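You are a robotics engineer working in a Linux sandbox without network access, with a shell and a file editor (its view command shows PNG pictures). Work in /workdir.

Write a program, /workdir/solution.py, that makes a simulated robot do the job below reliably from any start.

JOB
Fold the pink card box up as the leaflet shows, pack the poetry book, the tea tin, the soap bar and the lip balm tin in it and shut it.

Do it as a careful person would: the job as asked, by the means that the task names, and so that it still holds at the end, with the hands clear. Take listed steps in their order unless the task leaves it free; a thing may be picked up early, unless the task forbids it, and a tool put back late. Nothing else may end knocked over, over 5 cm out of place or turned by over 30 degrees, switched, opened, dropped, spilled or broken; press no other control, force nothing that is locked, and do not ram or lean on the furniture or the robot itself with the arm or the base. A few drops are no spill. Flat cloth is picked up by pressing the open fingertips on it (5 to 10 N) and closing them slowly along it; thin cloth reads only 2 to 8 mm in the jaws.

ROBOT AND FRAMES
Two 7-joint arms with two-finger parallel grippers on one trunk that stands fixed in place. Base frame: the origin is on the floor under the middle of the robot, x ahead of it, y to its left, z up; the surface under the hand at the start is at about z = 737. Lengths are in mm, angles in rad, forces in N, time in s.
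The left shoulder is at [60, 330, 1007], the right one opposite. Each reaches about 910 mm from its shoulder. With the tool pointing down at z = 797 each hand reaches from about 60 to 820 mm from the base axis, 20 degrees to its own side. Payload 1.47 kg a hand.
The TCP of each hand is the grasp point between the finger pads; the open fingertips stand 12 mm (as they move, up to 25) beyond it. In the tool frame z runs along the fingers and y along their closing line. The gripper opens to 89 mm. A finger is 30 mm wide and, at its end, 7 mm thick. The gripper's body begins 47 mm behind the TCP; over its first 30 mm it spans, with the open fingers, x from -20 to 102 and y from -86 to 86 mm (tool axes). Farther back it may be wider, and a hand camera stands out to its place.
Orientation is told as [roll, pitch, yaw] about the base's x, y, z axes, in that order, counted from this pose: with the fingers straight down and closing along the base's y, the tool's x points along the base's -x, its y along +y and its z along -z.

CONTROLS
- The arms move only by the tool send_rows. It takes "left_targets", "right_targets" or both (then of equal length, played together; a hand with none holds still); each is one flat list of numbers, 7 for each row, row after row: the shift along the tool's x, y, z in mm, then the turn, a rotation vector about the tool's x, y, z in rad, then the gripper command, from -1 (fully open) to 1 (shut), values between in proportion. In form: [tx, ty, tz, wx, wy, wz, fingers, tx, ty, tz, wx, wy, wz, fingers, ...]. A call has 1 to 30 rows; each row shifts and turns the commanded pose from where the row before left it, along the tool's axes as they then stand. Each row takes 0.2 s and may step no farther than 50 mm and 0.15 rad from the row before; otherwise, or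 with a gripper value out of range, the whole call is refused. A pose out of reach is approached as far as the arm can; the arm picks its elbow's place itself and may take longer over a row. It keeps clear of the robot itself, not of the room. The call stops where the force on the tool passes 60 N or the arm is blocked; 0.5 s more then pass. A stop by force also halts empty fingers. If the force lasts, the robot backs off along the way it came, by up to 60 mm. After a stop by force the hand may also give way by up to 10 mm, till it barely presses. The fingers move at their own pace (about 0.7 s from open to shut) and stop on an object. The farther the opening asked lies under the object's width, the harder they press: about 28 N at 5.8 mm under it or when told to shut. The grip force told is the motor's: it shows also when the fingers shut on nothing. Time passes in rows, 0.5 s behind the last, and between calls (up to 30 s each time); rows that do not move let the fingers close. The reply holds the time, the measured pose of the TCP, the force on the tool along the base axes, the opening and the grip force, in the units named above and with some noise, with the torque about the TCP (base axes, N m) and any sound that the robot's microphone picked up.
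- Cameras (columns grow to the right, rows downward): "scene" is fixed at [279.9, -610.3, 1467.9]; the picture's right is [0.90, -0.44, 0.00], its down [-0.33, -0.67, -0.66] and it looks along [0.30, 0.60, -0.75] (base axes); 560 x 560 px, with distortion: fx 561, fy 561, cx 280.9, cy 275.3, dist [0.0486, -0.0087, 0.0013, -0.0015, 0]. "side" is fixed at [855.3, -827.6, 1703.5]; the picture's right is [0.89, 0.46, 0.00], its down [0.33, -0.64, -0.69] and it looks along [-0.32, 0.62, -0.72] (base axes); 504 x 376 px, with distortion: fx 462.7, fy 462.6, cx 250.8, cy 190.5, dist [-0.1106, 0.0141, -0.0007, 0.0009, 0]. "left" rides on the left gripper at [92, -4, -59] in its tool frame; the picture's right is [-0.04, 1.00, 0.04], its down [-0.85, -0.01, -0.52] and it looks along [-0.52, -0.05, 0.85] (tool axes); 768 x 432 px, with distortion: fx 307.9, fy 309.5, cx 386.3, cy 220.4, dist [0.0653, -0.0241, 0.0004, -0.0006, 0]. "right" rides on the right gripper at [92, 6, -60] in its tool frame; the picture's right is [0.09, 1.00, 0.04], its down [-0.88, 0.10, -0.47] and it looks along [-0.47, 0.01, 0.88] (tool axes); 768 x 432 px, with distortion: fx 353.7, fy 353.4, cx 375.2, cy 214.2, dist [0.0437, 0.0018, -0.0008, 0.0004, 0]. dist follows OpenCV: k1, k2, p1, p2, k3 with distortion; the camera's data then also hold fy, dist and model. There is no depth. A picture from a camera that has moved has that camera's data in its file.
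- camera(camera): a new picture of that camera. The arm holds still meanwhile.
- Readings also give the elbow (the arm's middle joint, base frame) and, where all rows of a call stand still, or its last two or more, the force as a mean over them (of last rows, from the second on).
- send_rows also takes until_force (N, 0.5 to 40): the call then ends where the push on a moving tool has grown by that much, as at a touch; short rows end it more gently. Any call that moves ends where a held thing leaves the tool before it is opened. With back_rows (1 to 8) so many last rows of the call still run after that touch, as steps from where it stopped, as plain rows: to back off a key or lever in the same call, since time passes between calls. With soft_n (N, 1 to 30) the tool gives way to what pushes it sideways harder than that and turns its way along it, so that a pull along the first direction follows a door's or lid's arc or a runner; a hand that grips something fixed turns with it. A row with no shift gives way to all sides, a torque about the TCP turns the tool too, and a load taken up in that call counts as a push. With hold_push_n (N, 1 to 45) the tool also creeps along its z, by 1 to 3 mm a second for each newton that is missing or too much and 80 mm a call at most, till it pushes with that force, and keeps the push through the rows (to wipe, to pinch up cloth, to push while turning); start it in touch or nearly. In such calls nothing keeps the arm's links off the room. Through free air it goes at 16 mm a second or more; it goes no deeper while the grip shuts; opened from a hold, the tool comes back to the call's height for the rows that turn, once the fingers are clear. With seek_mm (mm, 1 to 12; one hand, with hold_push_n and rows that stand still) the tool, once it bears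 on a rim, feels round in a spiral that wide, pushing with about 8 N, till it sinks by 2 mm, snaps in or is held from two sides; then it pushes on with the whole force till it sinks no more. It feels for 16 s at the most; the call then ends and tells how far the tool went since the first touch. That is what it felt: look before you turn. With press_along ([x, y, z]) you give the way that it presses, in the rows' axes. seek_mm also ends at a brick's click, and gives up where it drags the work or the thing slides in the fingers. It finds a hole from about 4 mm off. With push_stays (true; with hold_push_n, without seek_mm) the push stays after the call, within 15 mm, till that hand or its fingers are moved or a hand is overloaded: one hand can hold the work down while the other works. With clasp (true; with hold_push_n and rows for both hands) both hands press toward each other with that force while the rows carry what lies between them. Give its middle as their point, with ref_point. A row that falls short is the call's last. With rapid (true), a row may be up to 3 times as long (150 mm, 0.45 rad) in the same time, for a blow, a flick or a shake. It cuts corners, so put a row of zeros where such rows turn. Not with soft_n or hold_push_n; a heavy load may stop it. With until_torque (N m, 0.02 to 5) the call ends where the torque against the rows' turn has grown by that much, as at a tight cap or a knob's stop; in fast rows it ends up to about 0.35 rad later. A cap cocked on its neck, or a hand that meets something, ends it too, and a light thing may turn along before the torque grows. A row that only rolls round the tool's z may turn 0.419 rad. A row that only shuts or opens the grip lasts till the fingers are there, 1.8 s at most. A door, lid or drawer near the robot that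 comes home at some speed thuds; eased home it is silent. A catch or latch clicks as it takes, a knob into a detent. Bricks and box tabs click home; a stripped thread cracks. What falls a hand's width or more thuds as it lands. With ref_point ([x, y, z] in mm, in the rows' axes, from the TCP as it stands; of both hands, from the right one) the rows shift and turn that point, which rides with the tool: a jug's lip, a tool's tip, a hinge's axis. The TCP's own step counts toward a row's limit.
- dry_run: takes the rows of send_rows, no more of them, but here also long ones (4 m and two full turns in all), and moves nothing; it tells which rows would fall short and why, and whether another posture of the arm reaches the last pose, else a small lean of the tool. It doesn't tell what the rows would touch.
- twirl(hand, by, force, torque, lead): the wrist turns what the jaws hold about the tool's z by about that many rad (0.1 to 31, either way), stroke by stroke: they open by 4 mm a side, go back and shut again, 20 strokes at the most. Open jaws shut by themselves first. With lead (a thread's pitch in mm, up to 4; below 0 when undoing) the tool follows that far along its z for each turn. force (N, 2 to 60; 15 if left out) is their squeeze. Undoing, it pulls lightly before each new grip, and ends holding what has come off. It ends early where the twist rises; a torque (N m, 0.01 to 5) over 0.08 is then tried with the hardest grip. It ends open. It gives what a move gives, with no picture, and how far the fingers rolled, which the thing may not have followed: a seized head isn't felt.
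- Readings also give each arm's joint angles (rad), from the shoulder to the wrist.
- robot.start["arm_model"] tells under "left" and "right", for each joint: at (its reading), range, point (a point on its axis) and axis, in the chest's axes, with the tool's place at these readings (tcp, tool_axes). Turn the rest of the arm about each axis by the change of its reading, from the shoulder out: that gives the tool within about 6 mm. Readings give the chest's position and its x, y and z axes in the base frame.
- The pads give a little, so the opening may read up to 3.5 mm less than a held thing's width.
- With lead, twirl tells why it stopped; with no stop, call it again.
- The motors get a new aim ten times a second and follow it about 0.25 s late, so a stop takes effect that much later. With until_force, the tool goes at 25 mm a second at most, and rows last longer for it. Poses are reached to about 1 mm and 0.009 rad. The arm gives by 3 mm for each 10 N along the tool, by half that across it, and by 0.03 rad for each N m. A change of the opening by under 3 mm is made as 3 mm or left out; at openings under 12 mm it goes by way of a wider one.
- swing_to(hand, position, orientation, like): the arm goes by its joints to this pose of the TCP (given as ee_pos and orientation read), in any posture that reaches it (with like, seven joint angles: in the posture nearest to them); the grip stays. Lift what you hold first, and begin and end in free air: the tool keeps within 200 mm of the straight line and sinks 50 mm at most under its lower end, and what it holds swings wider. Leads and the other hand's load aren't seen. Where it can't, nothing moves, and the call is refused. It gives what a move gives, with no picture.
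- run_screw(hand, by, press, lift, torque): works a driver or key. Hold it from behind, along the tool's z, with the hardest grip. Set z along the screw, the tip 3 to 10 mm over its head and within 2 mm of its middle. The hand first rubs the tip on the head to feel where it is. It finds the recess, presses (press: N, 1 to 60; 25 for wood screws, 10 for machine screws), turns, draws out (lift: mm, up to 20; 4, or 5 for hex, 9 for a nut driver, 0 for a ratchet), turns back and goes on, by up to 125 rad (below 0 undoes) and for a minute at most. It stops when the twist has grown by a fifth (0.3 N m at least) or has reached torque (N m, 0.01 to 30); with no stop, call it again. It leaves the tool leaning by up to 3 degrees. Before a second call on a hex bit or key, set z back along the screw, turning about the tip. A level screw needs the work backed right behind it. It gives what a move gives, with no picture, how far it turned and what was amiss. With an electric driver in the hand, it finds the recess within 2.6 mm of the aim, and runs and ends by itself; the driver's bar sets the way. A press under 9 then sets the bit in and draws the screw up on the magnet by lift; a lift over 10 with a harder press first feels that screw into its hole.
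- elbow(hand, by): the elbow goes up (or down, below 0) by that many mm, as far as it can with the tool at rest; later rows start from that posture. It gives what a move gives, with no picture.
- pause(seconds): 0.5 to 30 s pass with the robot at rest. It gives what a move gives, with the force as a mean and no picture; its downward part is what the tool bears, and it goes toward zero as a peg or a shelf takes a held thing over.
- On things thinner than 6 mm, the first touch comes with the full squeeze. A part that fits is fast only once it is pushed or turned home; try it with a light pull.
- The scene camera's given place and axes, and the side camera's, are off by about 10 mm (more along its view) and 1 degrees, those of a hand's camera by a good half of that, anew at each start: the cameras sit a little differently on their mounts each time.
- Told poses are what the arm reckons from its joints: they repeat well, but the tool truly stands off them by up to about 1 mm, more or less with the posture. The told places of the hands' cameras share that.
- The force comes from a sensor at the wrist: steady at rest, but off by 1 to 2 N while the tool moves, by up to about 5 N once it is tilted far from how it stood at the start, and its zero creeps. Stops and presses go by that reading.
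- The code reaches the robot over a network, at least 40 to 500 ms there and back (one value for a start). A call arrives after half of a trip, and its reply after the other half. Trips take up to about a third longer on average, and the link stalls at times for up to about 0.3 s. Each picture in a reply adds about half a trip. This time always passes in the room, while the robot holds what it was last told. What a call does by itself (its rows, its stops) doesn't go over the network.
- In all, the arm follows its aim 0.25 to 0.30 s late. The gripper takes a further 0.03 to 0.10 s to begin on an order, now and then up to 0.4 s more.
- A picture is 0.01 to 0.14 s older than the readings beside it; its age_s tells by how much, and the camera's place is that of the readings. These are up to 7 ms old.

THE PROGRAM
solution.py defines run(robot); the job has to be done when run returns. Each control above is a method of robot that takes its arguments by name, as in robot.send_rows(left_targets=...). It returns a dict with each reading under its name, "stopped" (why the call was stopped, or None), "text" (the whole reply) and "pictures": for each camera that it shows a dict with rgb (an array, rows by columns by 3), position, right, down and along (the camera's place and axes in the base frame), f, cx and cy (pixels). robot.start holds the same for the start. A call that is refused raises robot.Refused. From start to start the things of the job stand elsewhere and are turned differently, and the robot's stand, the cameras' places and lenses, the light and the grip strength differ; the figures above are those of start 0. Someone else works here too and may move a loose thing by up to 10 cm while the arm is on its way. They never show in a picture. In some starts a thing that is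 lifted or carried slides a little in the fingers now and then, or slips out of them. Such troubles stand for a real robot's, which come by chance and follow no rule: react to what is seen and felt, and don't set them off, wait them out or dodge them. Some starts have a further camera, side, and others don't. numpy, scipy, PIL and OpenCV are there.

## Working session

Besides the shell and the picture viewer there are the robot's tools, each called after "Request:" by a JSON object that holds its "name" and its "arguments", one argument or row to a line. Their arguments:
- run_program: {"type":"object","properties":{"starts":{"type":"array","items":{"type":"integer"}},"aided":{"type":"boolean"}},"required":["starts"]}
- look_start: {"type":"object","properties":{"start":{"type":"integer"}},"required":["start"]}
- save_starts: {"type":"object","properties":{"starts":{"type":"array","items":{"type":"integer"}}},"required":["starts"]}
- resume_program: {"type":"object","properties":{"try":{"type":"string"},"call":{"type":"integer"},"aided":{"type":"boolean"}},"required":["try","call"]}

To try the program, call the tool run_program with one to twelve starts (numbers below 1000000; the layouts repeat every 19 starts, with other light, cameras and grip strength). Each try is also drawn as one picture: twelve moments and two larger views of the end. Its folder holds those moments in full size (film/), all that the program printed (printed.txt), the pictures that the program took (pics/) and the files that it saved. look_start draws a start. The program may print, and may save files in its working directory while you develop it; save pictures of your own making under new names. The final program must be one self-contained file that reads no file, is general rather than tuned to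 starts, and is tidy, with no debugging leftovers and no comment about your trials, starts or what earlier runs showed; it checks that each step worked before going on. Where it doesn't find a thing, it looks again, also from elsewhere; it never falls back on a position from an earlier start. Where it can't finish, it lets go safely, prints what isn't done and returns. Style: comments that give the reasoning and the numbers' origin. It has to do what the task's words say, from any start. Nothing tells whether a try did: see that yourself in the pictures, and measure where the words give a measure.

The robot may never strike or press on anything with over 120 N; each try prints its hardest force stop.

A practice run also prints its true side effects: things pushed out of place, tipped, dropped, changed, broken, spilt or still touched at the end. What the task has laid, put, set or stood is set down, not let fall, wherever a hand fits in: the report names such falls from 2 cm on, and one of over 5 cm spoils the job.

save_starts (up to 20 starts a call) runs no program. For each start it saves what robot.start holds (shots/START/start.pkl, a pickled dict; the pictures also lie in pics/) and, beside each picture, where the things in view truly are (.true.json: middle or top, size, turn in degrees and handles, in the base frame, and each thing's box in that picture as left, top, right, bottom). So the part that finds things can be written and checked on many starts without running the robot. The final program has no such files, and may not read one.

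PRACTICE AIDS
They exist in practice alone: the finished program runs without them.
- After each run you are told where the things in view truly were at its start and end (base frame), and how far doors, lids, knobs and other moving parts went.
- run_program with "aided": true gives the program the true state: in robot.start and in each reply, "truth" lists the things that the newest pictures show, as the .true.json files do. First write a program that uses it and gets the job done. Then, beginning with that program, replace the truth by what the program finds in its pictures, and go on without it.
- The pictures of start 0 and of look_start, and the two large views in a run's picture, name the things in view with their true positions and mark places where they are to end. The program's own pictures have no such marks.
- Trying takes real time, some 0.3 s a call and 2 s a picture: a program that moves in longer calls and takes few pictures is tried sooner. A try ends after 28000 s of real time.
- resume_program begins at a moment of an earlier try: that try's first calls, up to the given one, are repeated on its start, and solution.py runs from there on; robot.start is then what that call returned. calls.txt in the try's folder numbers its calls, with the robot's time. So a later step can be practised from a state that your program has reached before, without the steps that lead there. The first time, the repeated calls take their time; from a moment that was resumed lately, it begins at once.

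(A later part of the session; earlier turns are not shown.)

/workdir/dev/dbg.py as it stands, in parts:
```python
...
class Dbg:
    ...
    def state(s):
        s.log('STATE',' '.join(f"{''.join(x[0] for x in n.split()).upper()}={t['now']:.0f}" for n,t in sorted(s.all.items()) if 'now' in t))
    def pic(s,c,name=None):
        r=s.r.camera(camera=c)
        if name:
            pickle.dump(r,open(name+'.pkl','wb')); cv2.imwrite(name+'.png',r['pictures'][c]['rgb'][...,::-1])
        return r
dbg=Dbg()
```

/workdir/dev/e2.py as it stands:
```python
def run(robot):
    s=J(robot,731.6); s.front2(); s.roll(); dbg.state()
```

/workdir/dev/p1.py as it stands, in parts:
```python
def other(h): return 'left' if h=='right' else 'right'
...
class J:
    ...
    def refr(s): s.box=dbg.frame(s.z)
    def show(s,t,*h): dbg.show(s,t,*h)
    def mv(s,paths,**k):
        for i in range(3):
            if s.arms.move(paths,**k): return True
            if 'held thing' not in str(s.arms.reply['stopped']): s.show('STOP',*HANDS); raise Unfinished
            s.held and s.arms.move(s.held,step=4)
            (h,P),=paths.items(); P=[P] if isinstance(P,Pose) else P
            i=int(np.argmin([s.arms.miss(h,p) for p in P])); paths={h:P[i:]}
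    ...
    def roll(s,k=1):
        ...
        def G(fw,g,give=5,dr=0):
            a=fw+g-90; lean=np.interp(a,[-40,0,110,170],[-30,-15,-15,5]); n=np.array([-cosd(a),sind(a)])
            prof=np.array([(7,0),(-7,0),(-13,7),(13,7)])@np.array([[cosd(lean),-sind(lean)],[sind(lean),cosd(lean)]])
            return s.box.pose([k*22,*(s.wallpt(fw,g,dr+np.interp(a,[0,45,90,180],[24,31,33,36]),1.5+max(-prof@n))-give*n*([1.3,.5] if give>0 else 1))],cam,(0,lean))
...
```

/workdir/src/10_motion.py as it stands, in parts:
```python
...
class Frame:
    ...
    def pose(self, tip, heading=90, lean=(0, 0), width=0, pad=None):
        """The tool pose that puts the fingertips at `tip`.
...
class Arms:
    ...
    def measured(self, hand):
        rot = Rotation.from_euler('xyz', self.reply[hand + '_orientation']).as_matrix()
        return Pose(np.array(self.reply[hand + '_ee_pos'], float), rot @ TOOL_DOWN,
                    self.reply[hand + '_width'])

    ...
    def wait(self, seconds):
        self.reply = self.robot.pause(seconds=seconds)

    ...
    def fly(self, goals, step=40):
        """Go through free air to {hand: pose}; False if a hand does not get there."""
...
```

```bash
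cd /workdir && ls -la . src dev && cat src/00_head.py src/10_motion.py
```

```text
.:
total 56
drwxr-xr-x  8 agent agent  4096 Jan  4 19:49 .
drwxr-xr-x 22 root  root   4096 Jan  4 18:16 ..
drwxr-xr-x  2 agent agent  4096 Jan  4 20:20 dev
drwxr-xr-x  2 agent agent  4096 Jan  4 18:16 pics
drwxr-xr-x 26 agent agent  4096 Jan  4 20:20 runs
drwxr-xr-x 21 agent agent  4096 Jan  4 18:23 shots
-rw-r--r--  1 agent agent 15973 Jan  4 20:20 solution.py
drwxr-xr-x  2 agent agent  4096 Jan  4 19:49 src
drwxr-xr-x  3 agent agent  4096 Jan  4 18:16 start0

dev:
total 12520
drwxr-xr-x 2 agent agent    4096 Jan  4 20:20 .
drwxr-xr-x 8 agent agent    4096 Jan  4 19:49 ..
-rwxr-xr-x 1 agent agent     291 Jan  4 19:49 build.sh
-rw-r--r-- 1 agent agent    2434 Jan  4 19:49 dbg.py
-rw-r--r-- 1 agent agent     117 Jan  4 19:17 e1.py
-rw-r--r-- 1 agent agent      72 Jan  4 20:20 e2.py
-rw-r--r-- 1 agent agent    1643 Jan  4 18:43 e_spring.py
-rwxr-xr-x 1 agent agent     446 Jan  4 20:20 last.sh
-rw-r--r-- 1 agent agent  754895 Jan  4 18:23 leaf0.png
-rw-r--r-- 1 agent agent    4763 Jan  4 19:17 lib0.py
-rw-r--r-- 1 agent agent    5511 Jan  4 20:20 p1.py
-rw-r--r-- 1 agent agent 2718347 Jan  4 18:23 scenes0.png
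-rw-r--r-- 1 agent agent 2816830 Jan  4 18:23 scenes1.png
-rw-r--r-- 1 agent agent 2656558 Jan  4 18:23 scenes2.png
-rw-r--r-- 1 agent agent    2866 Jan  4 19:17 steps.py
-rw-r--r-- 1 agent agent    1126 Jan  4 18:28 util.py
-rw-r--r-- 1 agent agent 1889118 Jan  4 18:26 v1.png
-rw-r--r-- 1 agent agent 1916119 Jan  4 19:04 v2.png

src:
total 20
drwxr-xr-x 2 agent agent 4096 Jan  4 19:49 .
drwxr-xr-x 8 agent agent 4096 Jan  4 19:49 ..
-rw-r--r-- 1 agent agent  181 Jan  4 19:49 00_head.py
-rw-r--r-- 1 agent agent 7775 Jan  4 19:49 10_motion.py
"""Fold the pink card box, pack the four gifts in it and shut it."""
from collections import namedtuple

import cv2
import numpy as np
from scipy.spatial.transform import Rotation

# ----------------------------------------------------------------------------
# Geometry and motion
# ----------------------------------------------------------------------------

HANDS = ('left', 'right')
OPEN = 88.7                          # widest opening of a gripper
TOOL_DOWN = np.diag([-1., 1., -1.])  # the tool's axes at orientation [0, 0, 0]
WRIST_BACK = 247                     # wrist centre behind the TCP, from the arm model

Pose = namedtuple('Pose', 'pos rot width')


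class Unfinished(Exception):
    """A step could not be made to work."""


def sind(deg):
    return np.sin(np.radians(deg))


def cosd(deg):
    return np.cos(np.radians(deg))


def wrap(deg, period=360):
    return (deg + period / 2) % period - period / 2


def unit(deg):
    return np.array([cosd(deg), sind(deg)])


def bearing(vec):
    return np.degrees(np.arctan2(vec[1], vec[0]))


def turn(vec_deg):
    return Rotation.from_rotvec(np.radians(vec_deg)).as_matrix()


def tip_length(width):
    """Fingertips beyond the TCP: they swing on 55 mm links, 12 mm open to 25 mm shut."""
    return np.sqrt(55 ** 2 - (width / 2 - 8.9) ** 2) - 30.04


class Frame:
    """Axes (u, v, h) on the table top: u at `yaw` degrees, h upward."""

    def __init__(self, origin, yaw):
        self.origin = np.array(origin, float)
        self.yaw = float(wrap(yaw))
        self.axes = turn([0, 0, yaw])

    def base(self, local):
        return self.origin + np.asarray(local, float) @ self.axes.T

    def local(self, point):
        return (np.asarray(point, float) - self.origin) @ self.axes

    def pose(self, tip, heading=90, lean=(0, 0), width=0, pad=None):
        """The tool pose that puts the fingertips at `tip`.

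        heading: where the hand's camera stands out to, in degrees from u.
        lean: degrees by which the hand's top leans toward u and toward v.
        pad: if given, `tip` means the inner edge of the finger on that side.
        """
        rot = turn([-lean[1], lean[0], 0]) @ turn([0, 0, heading - 180]) @ TOOL_DOWN
        side = 0 if pad is None else np.sign(rot[:2, 1] @ pad) * width / 2
        tcp = np.asarray(tip, float) - rot @ [0, side, tip_length(width)]
        return Pose(self.base(tcp), self.axes @ rot, width)


class Arms:
    """Moves the hands through absolute poses.

    Rows are relative to the commanded pose, which is never told, so it is kept
    here and set from the readings after a stop and whenever a hand is free.
    """

    def __init__(self, robot):
        self.robot = robot
        self.reply = robot.start
        if 'left_ee_pos' not in self.reply: self.reply = robot.pause(seconds=.5)  #D
        self.aim = {hand: self.measured(hand) for hand in HANDS}

    def measured(self, hand):
        rot = Rotation.from_euler('xyz', self.reply[hand + '_orientation']).as_matrix()
        return Pose(np.array(self.reply[hand + '_ee_pos'], float), rot @ TOOL_DOWN,
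                    self.reply[hand + '_width'])

    def tip(self, hand):
        pos, rot, width = self.measured(hand)
        return pos + rot[:, 2] * tip_length(width)

    def force(self, hand):
        return np.array(self.reply[hand + '_ft_force'], float)

    def resync(self, hand):
        self.aim[hand] = self.measured(hand)._replace(width=self.aim[hand].width)

    def miss(self, hand, pose):
        """How far the hand is from `pose`, in mm; a turn counts at a 100 mm radius."""
        now = self.measured(hand)
        angle = Rotation.from_matrix(now.rot.T @ pose.rot).magnitude()
        return max(np.linalg.norm(now.pos - pose.pos), 100 * angle)

    def wait(self, seconds):
        self.reply = self.robot.pause(seconds=seconds)

    def _sample(self, paths, step, spin):
        """Cut the paths into rows, so that the hands reach their waypoints together."""
        paths = {hand: [path] if isinstance(path, Pose) else list(path)
                 for hand, path in paths.items()}
        chains = {hand: [self.aim[hand]] for hand in paths}
        for k in range(max(map(len, paths.values()))):
            legs, count = {}, 1
            for hand, path in paths.items():
                a, b = chains[hand][-1], path[min(k, len(path) - 1)]
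                swing = Rotation.from_matrix(a.rot.T @ b.rot).as_rotvec(degrees=True)
                legs[hand] = a, b, swing
                count = max(count, np.linalg.norm(b.pos - a.pos) / step,
                            np.linalg.norm(swing) / spin)
            shares = np.linspace(0, 1, int(np.ceil(count)) + 1)[1:]
            for hand, (a, b, swing) in legs.items():
                chains[hand] += [Pose(a.pos + f * (b.pos - a.pos), a.rot @ turn(f * swing), b.width)
                                 for f in shares]
        return {hand: chain[1:] for hand, chain in chains.items()}

    def _rows(self, hand, poses):
        rows, a = [], self.aim[hand]
        for b in poses:
            rows += [*(a.rot.T @ (b.pos - a.pos)),
                     *Rotation.from_matrix(a.rot.T @ b.rot).as_rotvec(),
                     1 - 2 * np.clip(b.width / OPEN, 0, 1)]
            a = b
        return [float(x) for x in rows]

    def move(self, paths, step=40, spin=7.5, settle=0, **options):
        """Go through {hand: poses} at `step` mm and `spin` degrees a row; False if stopped."""
        chains = {hand: chain + chain[-1:] * settle
                  for hand, chain in self._sample(paths, step, spin).items()}
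        for first in range(0, len(next(iter(chains.values()))), 30):
            part = {hand: chain[first:first + 30] for hand, chain in chains.items()}
            targets = {hand + '_targets': self._rows(hand, poses) for hand, poses in part.items()}
            self.reply = self.robot.send_rows(**targets, **options)
            for hand, poses in part.items():
                self.aim[hand] = poses[-1]
            if self.reply['stopped']:
                for hand in HANDS:
                    self.resync(hand)
                return False
            if 'out of reach' in self.reply['text']:
                for hand in part:
                    self.resync(hand)
                return False
        return True

    def _swing(self, hand, goal):
        """Waypoints to `goal` that roll the way round that joint 7 has room for."""
        pos, rot, _ = self.aim[hand]
        sign = 1 if hand == 'left' else -1
        axis = np.cross(rot[:, 2], goal.rot[:, 2])
        sine = max(np.linalg.norm(axis), 1e-9)
        tilt = axis / sine * np.degrees(np.arctan2(sine, rot[:, 2] @ goal.rot[:, 2]))
        roll = Rotation.from_matrix((turn(tilt) @ rot).T @ goal.rot).as_rotvec(degrees=True)[2]

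        def azimuth(p, r):
            return bearing((p - WRIST_BACK * r[:, 2])[:2] - [60, 330 * sign])

        joint = (np.degrees(self.reply[hand + '_joint angles'][6])
                 - sign * (azimuth(goal.pos, goal.rot) - azimuth(pos, rot)))
        roll = min((roll, roll + 360, roll - 360), key=lambda a: abs(joint - sign * a))
        return [Pose(pos + f * (goal.pos - pos), turn(f * tilt) @ rot @ turn([0, 0, f * roll]),
                     goal.width) for f in (.25, .5, .75, 1)]

    def fly(self, goals, step=40):
        """Go through free air to {hand: pose}; False if a hand does not get there."""
        for _ in range(3):
            self.move({hand: self._swing(hand, goal) if self.miss(hand, goal) > 100 else goal
                       for hand, goal in goals.items()}, step)
            goals = {hand: goal for hand, goal in goals.items() if self.miss(hand, goal) > 2}
            if not goals:
                return True
            dbg.log('  fly miss', {h: round(self.miss(h, g), 1) for h, g in goals.items()})  #D
            self.wait(.5)
            for hand in goals:
                self.resync(hand)
        return False
```

```bash
cd /workdir && cat dev/p1.py dev/e2.py dev/dbg.py dev/build.sh dev/last.sh dev/util.py
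```

```text
def other(h): return 'left' if h=='right' else 'right'
def touch(th,L,phi,d=7):
    s,c=sind(th),cosd(th); C=np.array([L*c+1.5*s,1.5+L*s-1.5*c])
    return C-d*np.array([sind(phi),cosd(phi)]) if th<90-phi else C-d*np.array([c,s])
class J:
    def __init__(s,robot,z=None):
        robot=dbg.wrap(robot); s.arms=Arms(robot); s.z=z; dbg.pic('side'); s.refr(); s.held={}; s.z=s.box.origin[2]
    def refr(s): s.box=dbg.frame(s.z)
    def show(s,t,*h): dbg.show(s,t,*h)
    def mv(s,paths,**k):
        for i in range(3):
            if s.arms.move(paths,**k): return True
            if 'held thing' not in str(s.arms.reply['stopped']): s.show('STOP',*HANDS); raise Unfinished
            s.held and s.arms.move(s.held,step=4)
            (h,P),=paths.items(); P=[P] if isinstance(P,Pose) else P
            i=int(np.argmin([s.arms.miss(h,p) for p in P])); paths={h:P[i:]}
    def hold(s,h,uv,lean,cam=90,also={},deep=11):
        R=s.box.pose([0,0,0],cam,lean).rot; h0=3+15*abs(R[2,0])+7*abs(R[2,1])
        P=lambda z:s.box.pose([*uv,h0+z],cam,lean)
        assert s.arms.fly({h:P(75),**also}); s.mv({h:P(7)}); s.mv({h:P(-deep)},step=3,settle=1); s.held={h:P(-deep)}; s.show('hold',h); s.refr()
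    def up(s,*hs,z=90):
        g={}
        for h in hs:
            m=s.arms.measured(h); g[h]=m._replace(pos=m.pos+[0,0,max(30,z-s.box.local(s.arms.tip(h))[2])]); s.held.pop(h,0)
        s.arms.fly(g)
    def lift(s,wk,F,n,L,push,angles,h0=-1):
        assert s.arms.fly({wk:F(L+6,12)}); f0=s.arms.force(wk)
        q=push; c=1.1+.5*abs(n[1])
        s.mv({wk:[F(L+6,h0),F(L-c*q,h0)]},step=3,settle=1); s.show('in',wk)
        for a in angles:
            s.mv({wk:F((L-c*q)*cosd(a),1+(L-.5*q)*sind(a))},step=4,settle=1)
            f=(s.arms.force(wk)-f0)@s.box.axes; fr=f[:2]@n*cosd(a)+f[2]*sind(a)
            s.show(f'a{a} q={q:.1f} in={f[:2]@n:.1f} up={-f[2]:.1f}')
            if fr<1.2: return False
            q=min(q+np.clip(.8*(push-fr),-3,3),push+6)
        return True
    def pad(s,hinge,out,cam,W=32):
        n=unit(out); return (lambda r,h,phi=8: s.box.pose([*(hinge+r*n),h],cam,phi*n,W,n)),n
    def side(s,k,o=165):
        wk='right' if k>0 else 'left'; ho=other(wk); b=s.box
        s.hold(ho,(-k*55,0),(-k*3,0),also={wk:b.pose([k*135,0,80],90,(k*8,0),32)})
        F,n=s.pad((k*106.5,0),90-90*k,90)
        assert s.lift(wk,F,n,43,10,(8,20,32,45))
        s.mv({wk:[F(46,30,15),F(46,4,15)]},step=8); s.show('rel')
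        T=lambda a:F(*touch(a,43,15,9),np.interp(a,[90,140],[15,0]))
        s.mv({wk:[T(a) for a in np.linspace(15,o,11)]},step=7); s.arms.wait(6); s.show(f'over{o}',wk)
        s.mv({wk:[T(a) for a in (130,100,80)]+[F(20,60,15)]},step=10); s.show('rel')
        E=lambda x,v,h: s.box.pose([k*(106.5+x),v,h],90,(k*2,0))
        for e,r in ((-1,46),(1,41)):
            def A(a,h=6):
                m=13*abs(cosd(a))+15*abs(sind(a))+1.5
                return E(-r*sind(a)+m*cosd(a),e*(51+r*cosd(a)+m*sind(a)),h)
            s.mv({wk:[A(-40,65),A(-40,14)]},step=20)
            s.mv({wk:[A(a) for a in (-35,-15,0,20,40)]},step=7); s.show('ear',wk)
            s.mv({wk:[A(a) for a in (60,75,90,105,120,135)]},step=7); s.arms.wait(2); s.show('ear')
            s.mv({wk:[A(110),A(90),A(70),A(55),A(55,65)]},step=12); s.show('rel')
        s.up(ho,wk); s.refr()
    def front(s,k=1):
        wk='right' if k>0 else 'left'; ho=other(wk); cam=90-90*k
        s.hold(ho,(-k*42,12),(-k*15,18),also={wk:s.box.pose([k*18,-130,80],cam,(0,-8),32)},deep=17)
        F,n=s.pad((-k*20,-99),270,cam)
        assert s.lift(wk,F,n,47,14,(4,14,25,36,46,56)); s.arms.wait(2)
        s.mv({wk:[F(45,45),F(56,30)]},step=12); s.show('rel'); s.refr()
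        F,n=s.pad((k*18,-54.2),270,cam)
        s.mv({wk:[F(100,20),F(100,3)]},step=8)
        s.mv({wk:[F(r,h) for r,h in ((84,3),(80,13),(76,25),(69,38),(58,52))]},step=5); s.show('second',wk)
        s.front2(k)
    def front2(s,k=1):
        wk='right' if k>0 else 'left'; cam=90-90*k; F,n=s.pad((k*18,-54.2),270,cam)
        s.mv({wk:[F(r,h,10) for r,h in ((38,65),(15,74),(-8,76),(-24,74))]},step=8); s.arms.wait(2); s.show('step4',wk)
        s.mv({wk:[F(10,74,10),F(40,66,15),F(60,66,15),F(60,100,15)]},step=15); s.show('rel')
    def wallpt(s,fw,g,r,off=0):
        d=lambda a:np.array([-cosd(a),sind(a)])
        return np.array([-54.2,1.5])+42.8*d(fw)+7*d(fw+min(g*.7,90))+r*d(fw+g)+off*d(fw+g-90)
    def roll(s,k=1):
        wk='right' if k>0 else 'left'; cam=90-90*k
        def G(fw,g,give=5,dr=0):
            a=fw+g-90; lean=np.interp(a,[-40,0,110,170],[-30,-15,-15,5]); n=np.array([-cosd(a),sind(a)])
            prof=np.array([(7,0),(-7,0),(-13,7),(13,7)])@np.array([[cosd(lean),-sind(lean)],[sind(lean),cosd(lean)]])
            return s.box.pose([k*22,*(s.wallpt(fw,g,dr+np.interp(a,[0,45,90,180],[24,31,33,36]),1.5+max(-prof@n))-give*n*([1.3,.5] if give>0 else 1))],cam,(0,lean))
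        assert s.arms.fly({wk:G(50,22,-20,45)}); s.mv({wk:G(50,22,-20)})
        for P in ([(50,22,0),(62,26,1),(76,32,2)],[(86,40,3)],[(88,50)],[(88,65)],[(87,80)],[(87,95)],[(87,110)],[(87,125)],[(88,140)],[(89,155)],[(90,170)],[(90,180)]):
            s.mv({wk:[G(*p) for p in P]},step=5,settle=1); s.show(f'{P[-1]}',wk)
            if np.linalg.norm(s.arms.force(wk))>35: break
        else:
          for x in (8,11,14,17,20):
            s.mv({wk:G(90,180,x)},step=3,settle=1); s.show(f'give{x}',wk)
        dbg.pic(other(wk),'h'); dbg.pic(wk,'w'); dbg.pic('side','s')
        s.mv({wk:G(*P[-1][:2],-12)},step=5,settle=1); s.show('rel',wk)
def run(robot):
    s=J(robot,731.6); s.front2(); s.roll(); dbg.state()
import pickle
np.set_printoptions(precision=1,suppress=True,linewidth=200)
class Dbg:
    def __init__(s): s.f=open('log.txt','w'); s.n=0; s.T={}; s.all={}; s.t=0
    def log(s,*a): print(*a,file=s.f,flush=True)
    def note(s,r):
        s.T={t['name'].replace('pink card box ',''):t for t in r.get('truth',[])}; s.all.update(s.T); s.t=r.get('time',s.t)
    def wrap(s,robot):
        d=s
        class W:
            start=robot.start; Refused=robot.Refused
            def __getattr__(w,name):
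                def f(**k):
                    r=getattr(robot,name)(**k); d.n+=1; d.note(r)
                    if name not in('camera','dry_run'):
                        ex=[l for l in r['text'].split('\n') if not l.startswith(('left_','right_','time','chest','left joints','right joints','stops so far'))]
                        if ex: d.log(f'  [{d.n}] TEXT',' | '.join(ex)[:260])
                    return r
                return f
        s.note(robot.start); s.r=W(); return s.r
    def frame(s,z=None):
        t=s.all['pink card box']; a=t['yaw']
        if 'left side' in s.T and 'right side' in s.T:
            a=bearing(np.subtract(s.T['right side']['pivot'],s.T['left side']['pivot']))
        c=np.array(t['centre'][:2]); v=unit(a+90)
        if t['tilt']>10: c=c-v*54*(1-cosd(t['tilt']))
        return Frame([*c,z if z else t['foot_top_z'][0]],a)
    def show(s,job,tag,*hs):
        o=f'[{s.n}] {tag}'; b=job.box; A=job.arms
        for h in hs: o+=f" {h[0]} tip{b.local(A.tip(h))} F{A.force(h)@b.axes} w{A.reply[h+'_width']}"
        o+=' '+' '.join(f"{''.join(x[0] for x in n.split()).upper()}={t['now']:.0f}" for n,t in sorted(s.T.items()) if 'now' in t and abs(t['now'])>2.5 and abs(t['now']-getattr(s,'prev',{}).get(n,0))>1.5)
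        s.prev={**getattr(s,'prev',{}),**{n:t['now'] for n,t in s.T.items() if 'now' in t and abs(t['now']-getattr(s,'prev',{}).get(n,0))>1.5}}
        if 'pink card box' in s.T:
            t=s.T['pink card box']; o+=f" box{b.local(t['centre'])} {t['yaw']:.0f} {t['tilt']}"
        s.log(' '.join(o.split()))
    def state(s):
        s.log('STATE',' '.join(f"{''.join(x[0] for x in n.split()).upper()}={t['now']:.0f}" for n,t in sorted(s.all.items()) if 'now' in t))
    def pic(s,c,name=None):
        r=s.r.camera(camera=c)
        if name:
            pickle.dump(r,open(name+'.pkl','wb')); cv2.imwrite(name+'.png',r['pictures'][c]['rgb'][...,::-1])
        return r
dbg=Dbg()
#!/bin/bash
# usage: build.sh [experiment file]   (no argument: final, debug lines stripped)
cd /workdir
if [ -z "$1" ]; then cat src/*.py | grep -v '#D$' > solution.py
else cat src/*.py dev/dbg.py "$@" > solution.py; fi
python -c "import ast;ast.parse(open('/workdir/solution.py').read())"
#!/bin/bash
# print last log; join named pictures to /tmp/v.png
cd /workdir; R=$(ls -d runs/* | tail -1); date +%T; echo $R; cat $R/log.txt
[ -f "$R/$1.png" ] && python -c "
import cv2,numpy as np,sys
I=[cv2.imread('$R/'+n+'.png') for n in sys.argv[1:]]; I=[cv2.resize(i,(i.shape[1]*360//i.shape[0],360),interpolation=cv2.INTER_AREA) for i in I if i is not None]
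cv2.imwrite('/tmp/v.png',(255*(np.hstack(I)/255)**.65).astype('uint8'))" "$@"
true
import numpy as np, cv2, pickle
def proj(p,X):
    X=np.asarray(X,float); d=X-p['position']
    z=d@p['along']; x=d@p['right']/z; y=d@p['down']/z
    k1,k2,p1,p2,k3=p['dist']; r2=x*x+y*y; f=1+k1*r2+k2*r2*r2
    return np.stack([p['f']*(x*f+2*p1*x*y+p2*(r2+2*x*x))+p['cx'],p['fy']*(y*f+p1*(r2+2*y*y)+2*p2*x*y)+p['cy']],-1)
def rect(p,o,a,b,ra,rb,s,grid=None,gamma=1):
    A=np.arange(ra[0],ra[1],1/s); B=np.arange(rb[1],rb[0],-1/s)
    X=np.array(o)+A[None,:,None]*np.array(a)+B[:,None,None]*np.array(b)
    m=proj(p,X).astype('f4'); im=cv2.remap(np.ascontiguousarray(p['rgb'][...,::-1]),m[...,0],m[...,1],cv2.INTER_CUBIC)
    im=(255*(im/255)**gamma).astype('uint8')
    if grid:
        ov=im.copy()
        for x in range(int(np.ceil(ra[0]/grid))*grid,ra[1],grid):
            c=int((x-ra[0])*s); cv2.line(ov,(c,0),(c,9999),(0,255,0)); cv2.putText(im,str(x),(c+1,10),0,.35,(255,0,0))
        for y in range(int(np.ceil(rb[0]/grid))*grid,rb[1],grid):
            c=int((rb[1]-y)*s); cv2.line(ov,(0,c),(9999,c),(0,255,0)); cv2.putText(im,str(y),(0,c-1),0,.35,(255,0,0))
        im=cv2.addWeighted(im,.8,ov,.2,0)
    return im
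```

```bash
cd /workdir && dev/last.sh h w s; cat runs/023_start14/calls.txt | tail -30; ls runs/023_start14
```

```text
20:25:02
runs/023_start14
[3] step4 r tip[ 17.2 -14. 77.6] F[ 0.3 -3.7 -0.2] w32.4 FW=92 IW=11 LBE=74 LFE=99 LS=79 RBE=73 RFE=99 RS=79 WT=26 box[0. 0. 1.4] -94 0
[4] rel FW=49 IW=6 LFE=78 RFE=77 WT=15 box[0. 0. 1.4] -94 0
[7] (76, 32, 2) r tip[ 21.6 -59.8 78.2] F[-0.3 -0.9 -1. ] w0.0 FW=83 LFE=88 RFE=88 WT=17 box[ 0.1 -1. 1.4] -94 0
[8] (86, 40, 3) r tip[ 21.6 -37.9 78.1] F[-0.4 -2.6 -0.5] w0.0 FW=91 IW=10 LFE=94 RFE=94 WT=23 box[ 0.1 -1. 1.4] -94 0
[9] (88, 50) r tip[ 21.5 -27.5 73.2] F[ 0.5 -4.2 0.5] w0.0 FW=93 IW=14 LFE=107 RFE=106 WT=31 box[ 1.1 -0.9 1.4] -94 0
[10] (88, 65) r tip[ 21.2 -19.9 65.8] F[ 1.1 -3.4 1.6] w0.0 IW=16 LFE=109 RFE=109 WT=43 box[ 1.1 -0.9 1.4] -94 0
[11] (87, 80) r tip[ 21. -16. 57.9] F[ 1.3 -2.8 4.1] w0.0 IW=18 WT=53 box[ 1.1 -0.9 1.4] -94 0
[12] (87, 95) r tip[ 21.2 -15.1 53.1] F[ 2.8 -3.8 9.4] w0.0 IW=24 LFE=111 LS=81 RFE=111 RS=81 WT=56 box[ 0.1 -1. 1.4] -94 0
[13] (87, 110) r tip[ 20.9 -15.5 46.6] F[ 3.6 -5. 12.9] w0.0 FW=92 IW=30 LS=85 RS=85 WT=63 box[ 0.1 -1. 1.4] -94 0
[14] (87, 125) r tip[ 20.8 -16.2 43.7] F[ 7.6 -6.2 25.5] w0.0 IW=40 WT=58 box[ 0.1 -1. 1.4] -94 0
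[15] (88, 140) r tip[ 20. -19.7 26.5] F[-0.9 2.1 4.2] w0.0 FW=87 IW=45 LFE=89 LS=89 RFE=89 RS=89 WT=87 box[ 0.1 -1. 1.4] -94 0
[16] (89, 155) r tip[ 20.2 -23.4 20.9] F[-1.2 3. 4.4] w0.0 IW=50 WT=93 box[ 1.1 -1.9 1.4] -94 0
[17] (90, 170) r tip[ 20. -27.6 16.9] F[-1.3 5.5 5.1] w0.0 FW=88 IW=54 WT=98 box[ 1.2 -2.9 1.4] -95 0
[18] (90, 180) r tip[ 20.2 -30.2 15.2] F[-1. 6.6 8.3] w0.0 IW=60 box[ 1.3 -3.9 1.4] -95 0
[19] give8 r tip[ 20. -32.6 15.3] F[-1. 9. 7.1] w0.0 box[ 1.4 -5.9 1.4] -96 0
[20] give11 r tip[ 19.7 -35.8 15.4] F[-1.6 10.5 6.1] w0.0 box[ 2.6 -8.8 1.4] -97 0
[21] give14 r tip[ 19.5 -38.5 15.4] F[-2.1 12.5 5.5] w0.0 box[ 2.8 -10.8 1.4] -98 0
[22] give17 r tip[ 19.4 -41.2 15.2] F[-4.2 14.4 3.6] w0.0 box[ 3. -13.8 1.4] -99 0
[23] give20 r tip[ 19.2 -43.6 15.4] F[-4.9 16.8 3. ] w0.0 box[ 4.1 -15.8 1.4] -101 0
[27] rel r tip[ 21.8 -19.6 8.5] F[-0.1 -0.4 -0.9] w0.0 FW=53 IW=33 LFE=87 RFE=87 WT=57 box[ 1.8 -11.9 1.4] -101 0
STATE BW=0 FW=53 IW=33 LBE=74 LFE=87 LS=90 L=-0 RBE=73 RFE=87 RS=90 WT=57
66 157.5 s send_rows
67 159.4 s send_rows
68 161.2 s send_rows
69 161.3 s camera
70 164.8 s send_rows
71 167.4 s pause
72 170.2 s send_rows
73 171.2 s send_rows
74 172.2 s send_rows
75 176.0 s send_rows
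76 177.8 s send_rows
77 179.2 s send_rows
78 180.6 s send_rows
79 181.8 s send_rows
80 183.1 s send_rows
81 184.3 s send_rows
82 185.5 s send_rows
83 186.7 s send_rows
84 187.9 s send_rows
85 189.1 s send_rows
86 190.3 s send_rows
87 191.5 s send_rows
88 192.7 s send_rows
89 193.9 s send_rows
90 195.2 s send_rows
91 196.4 s send_rows
92 196.4 s camera
93 196.6 s camera
94 196.8 s camera
95 199.2 s send_rows
calls.txt
film
film.png
h.pkl
h.png
log.txt
pics
printed.txt
s.pkl
s.png
solution.py
w.pkl
w.png
```

View /tmp/v.png

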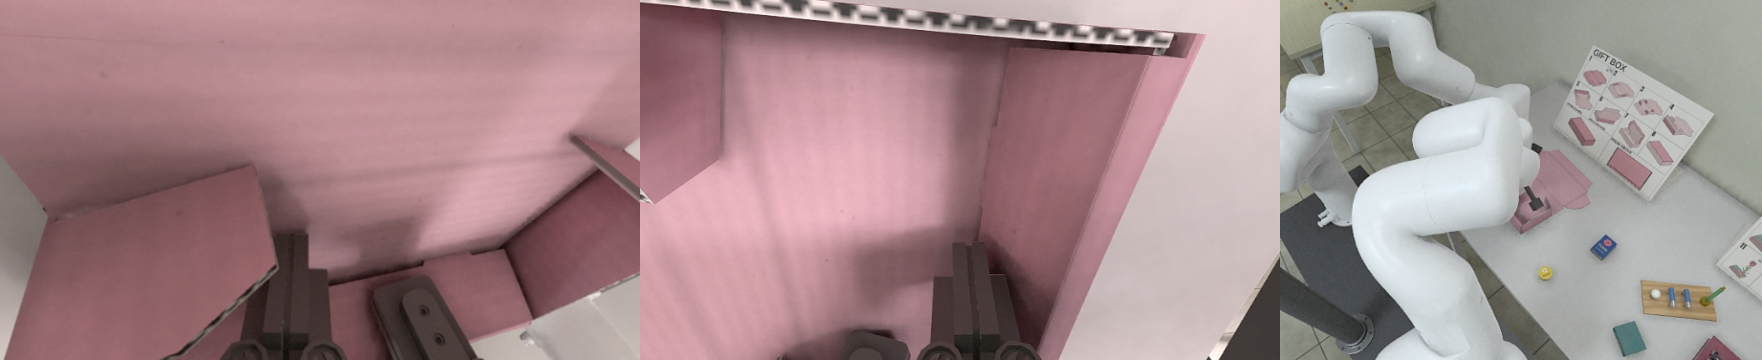

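View /workdir/dev/leaf0.png

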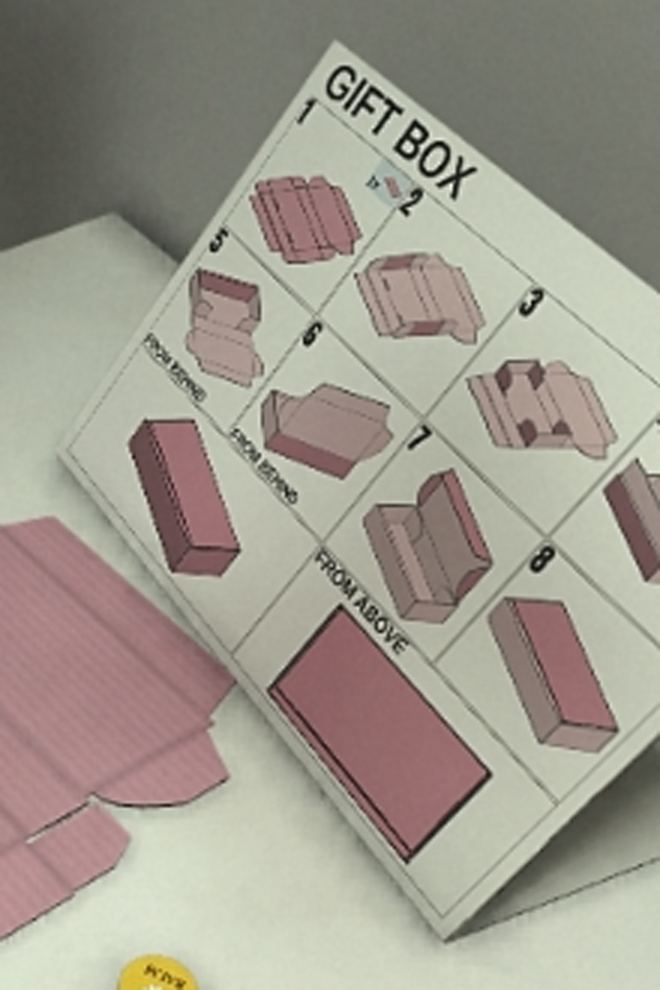

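```bash
cd /workdir && python - <<'E'
s=open('dev/p1.py').read()
i=s.index("        for P in ([(50,22,0)")
s=s[:i]+'''        s.mv({wk:[G(*p) for p in [(50,22,0),(62,26,1),(76,32,2),(86,40,3),(88,50),(88,65),(87,80),(87,95),(87,110),(87,125),(88,140)]]},step=6); s.show('rolled',wk)
        P=lambda v,h,l=0:s.box.pose([k*22,v,h],cam,(k*l,0))
        s.mv({wk:[P(-20,19),P(-17,12)]},step=4,settle=1); s.show('slide',wk)
        s.mv({wk:[P(-14,7,4),P(-14,2,8),P(-14,-5,8)]},step=3,settle=1); s.show('pin',wk); s.held[wk]=P(-14,-5,8)
    def pinch(s,k=1):
        wk='right' if k>0 else 'left'; ho=other(wk); cam=90+90*k
        m=s.arms.measured(ho); s.held.pop(ho,0); s.arms.fly({ho:m._replace(pos=m.pos+s.box.axes@[-k*20,0,75])}); s.show('up',wk); s.refr()
        P=lambda w,h,a=-57:s.box.pose([-k*60,a+max(w,8)/2,h],cam,(-k*14,0),w)
        assert s.arms.fly({ho:P(50,70,-64)}); s.mv({ho:P(50,15,-64)},step=10); s.mv({ho:P(50,8.5,-64)},step=3,settle=1); s.show('down',ho)
        for w in (36,28,22,16,10,0):
            s.mv({ho:P(w,8.5)},step=3,settle=3); s.show(f'w{w} g{s.arms.reply[ho+"_grasp_force"]}',ho)
        s.arms.wait(2); s.show('wait',ho)
        dbg.pic(ho,'h'); dbg.pic(wk,'w'); dbg.pic('side','s')
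'''
open('dev/p1.py','w').write(s)
open('dev/e2.py','w').write('''def run(robot):
    s=J(robot,731.6); s.roll(); s.pinch(); dbg.state()
''')
E
dev/build.sh dev/p1.py dev/e2.py
```

```text
(no output)
```

Request:
{"name": "resume_program", "arguments": {
  "try": "runs/023_start14",
  "call": 72,
  "aided": true
}}

```text
start 14: the program ran to its end; ended at 208 s after 23 calls; force stops 0; side effects: reader box is still touched; reader box front is still touched; reader box roll is still touched; reader box inner is still touched; picture: runs/024_start14/film.png
truly, at the start (base frame, mm): pink card box middle [434.0, 17.0, 733.0], turned -95.0 degrees; poetry book middle [488.0, -271.0, 740.0], turned -93.0 degrees; pink card box inside top [435.0, 17.0, 735.0], turned -95.0 degrees; tea tin middle [659.0, 208.0, 740.0], turned 95.0 degrees; soap bar middle [429.0, 266.0, 740.0], turned -145.0 degrees; lip balm tin middle [322.0, -209.0, 740.0], turned -20.0 degrees; pink card box right back ear middle [497.0, -117.0, 733.0], turned to 0.0 degrees (shut 90.0, open 0.0); pink card box right lid wing middle [571.0, -113.0, 733.0], turned to 0.0 degrees (shut 90.0, open 0.0); small bulb middle [466.0, -440.0, 756.0], turned -142.0 degrees; pink card box right side middle [422.0, -110.0, 733.0], turned to 0.0 degrees (shut 90.0, open 0.0); pink card box left side middle [445.0, 145.0, 733.0], turned to 0.0 degrees (shut 90.0, open 0.0); pink card box left back ear middle [520.0, 138.0, 733.0], turned to 0.0 degrees (shut 90.0, open 0.0); pink card box left front ear middle [368.0, 152.0, 733.0], turned to -0.0 degrees (shut 90.0, open 0.0); battery middle [493.0, -475.0, 749.0], turned -142.0 degrees; pink card box right front ear middle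 [345.0, -103.0, 733.0], turned to -0.0 degrees (shut 90.0, open 0.0); pink card box left lid wing middle [592.0, 121.0, 733.0], turned to 0.0 degrees (shut 90.0, open 0.0)
truly, at the end (base frame, mm): pink card box middle [440.0, 20.0, 733.0], turned -91.0 degrees; poetry book middle [488.0, -271.0, 740.0], turned -93.0 degrees; pink card box inside top [441.0, 20.0, 735.0], turned -91.0 degrees; tea tin middle [659.0, 208.0, 740.0], turned 95.0 degrees; soap bar middle [429.0, 266.0, 740.0], turned -145.0 degrees; lip balm tin middle [322.0, -209.0, 740.0], turned -20.0 degrees; pink card box left front ear middle [389.0, 101.0, 756.0], turned to 89.0 degrees (shut 90.0, open 0.0); pink card box inner wall middle [399.0, 20.0, 770.0], turned to 114.6 degrees (shut 90.0, open 0.0); pink card box front wall middle [383.0, 21.0, 755.0], turned to 84.1 degrees (shut 90.0, open 0.0); pink card box left side middle [441.0, 127.0, 755.0], turned to 87.9 degrees (shut 90.0, open 0.0); pink card box wall top middle [382.0, 21.0, 780.0], turned to 17.7 degrees (shut 90.0, open 0.0); pink card box right front ear middle [387.0, -59.0, 756.0], turned to 89.0 degrees (shut 90.0, open 0.0); pink card box right side middle [438.0, -87.0, 755.0], turned to 87.9 degrees (shut 90.0, open 0.0); pink card box right back ear middle [496.0, -65.0, 755.0], turned to 73.3 degrees (shut 90.0, open 0.0); pink card box back wall middle [515.0, 19.0, 733.0], turned to 0.0 degrees (shut 90.0, open 0.0); pink card box left back ear middle [498.0, 103.0, 756.0], turned to 73.5 degrees (shut 90.0, open 0.0)
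truly, parts that move: pink card box right back ear turns from 90 (shut) to 0 (open) degrees: 0 at the start, 0 to 73.4 on the way, 73.3 at the end; pink card box right lid wing turns from 90 (shut) to 0 (open) degrees: 0 at the start, 0 to 0 on the way, 0 at the end; pink card box right side turns from 90 (shut) to 0 (open) degrees: 0 at the start, 0 to 87.9 on the way, 87.9 at the end; pink card box left side turns from 90 (shut) to 0 (open) degrees: 0 at the start, 0 to 87.9 on the way, 87.9 at the end; pink card box left back ear turns from 90 (shut) to 0 (open) degrees: 0 at the start, 0 to 73.5 on the way, 73.5 at the end; pink card box left front ear turns from 90 (shut) to 0 (open) degrees: -0 at the start, -0 to 109.3 on the way, 89 at the end; pink card box right front ear turns from 90 (shut) to 0 (open) degrees: -0 at the start, -0 to 109.4 on the way, 89 at the end; pink card box left lid wing turns from 90 (shut) to 0 (open) degrees: 0 at the start, 0 to 0 on the way, 0 at the end
```

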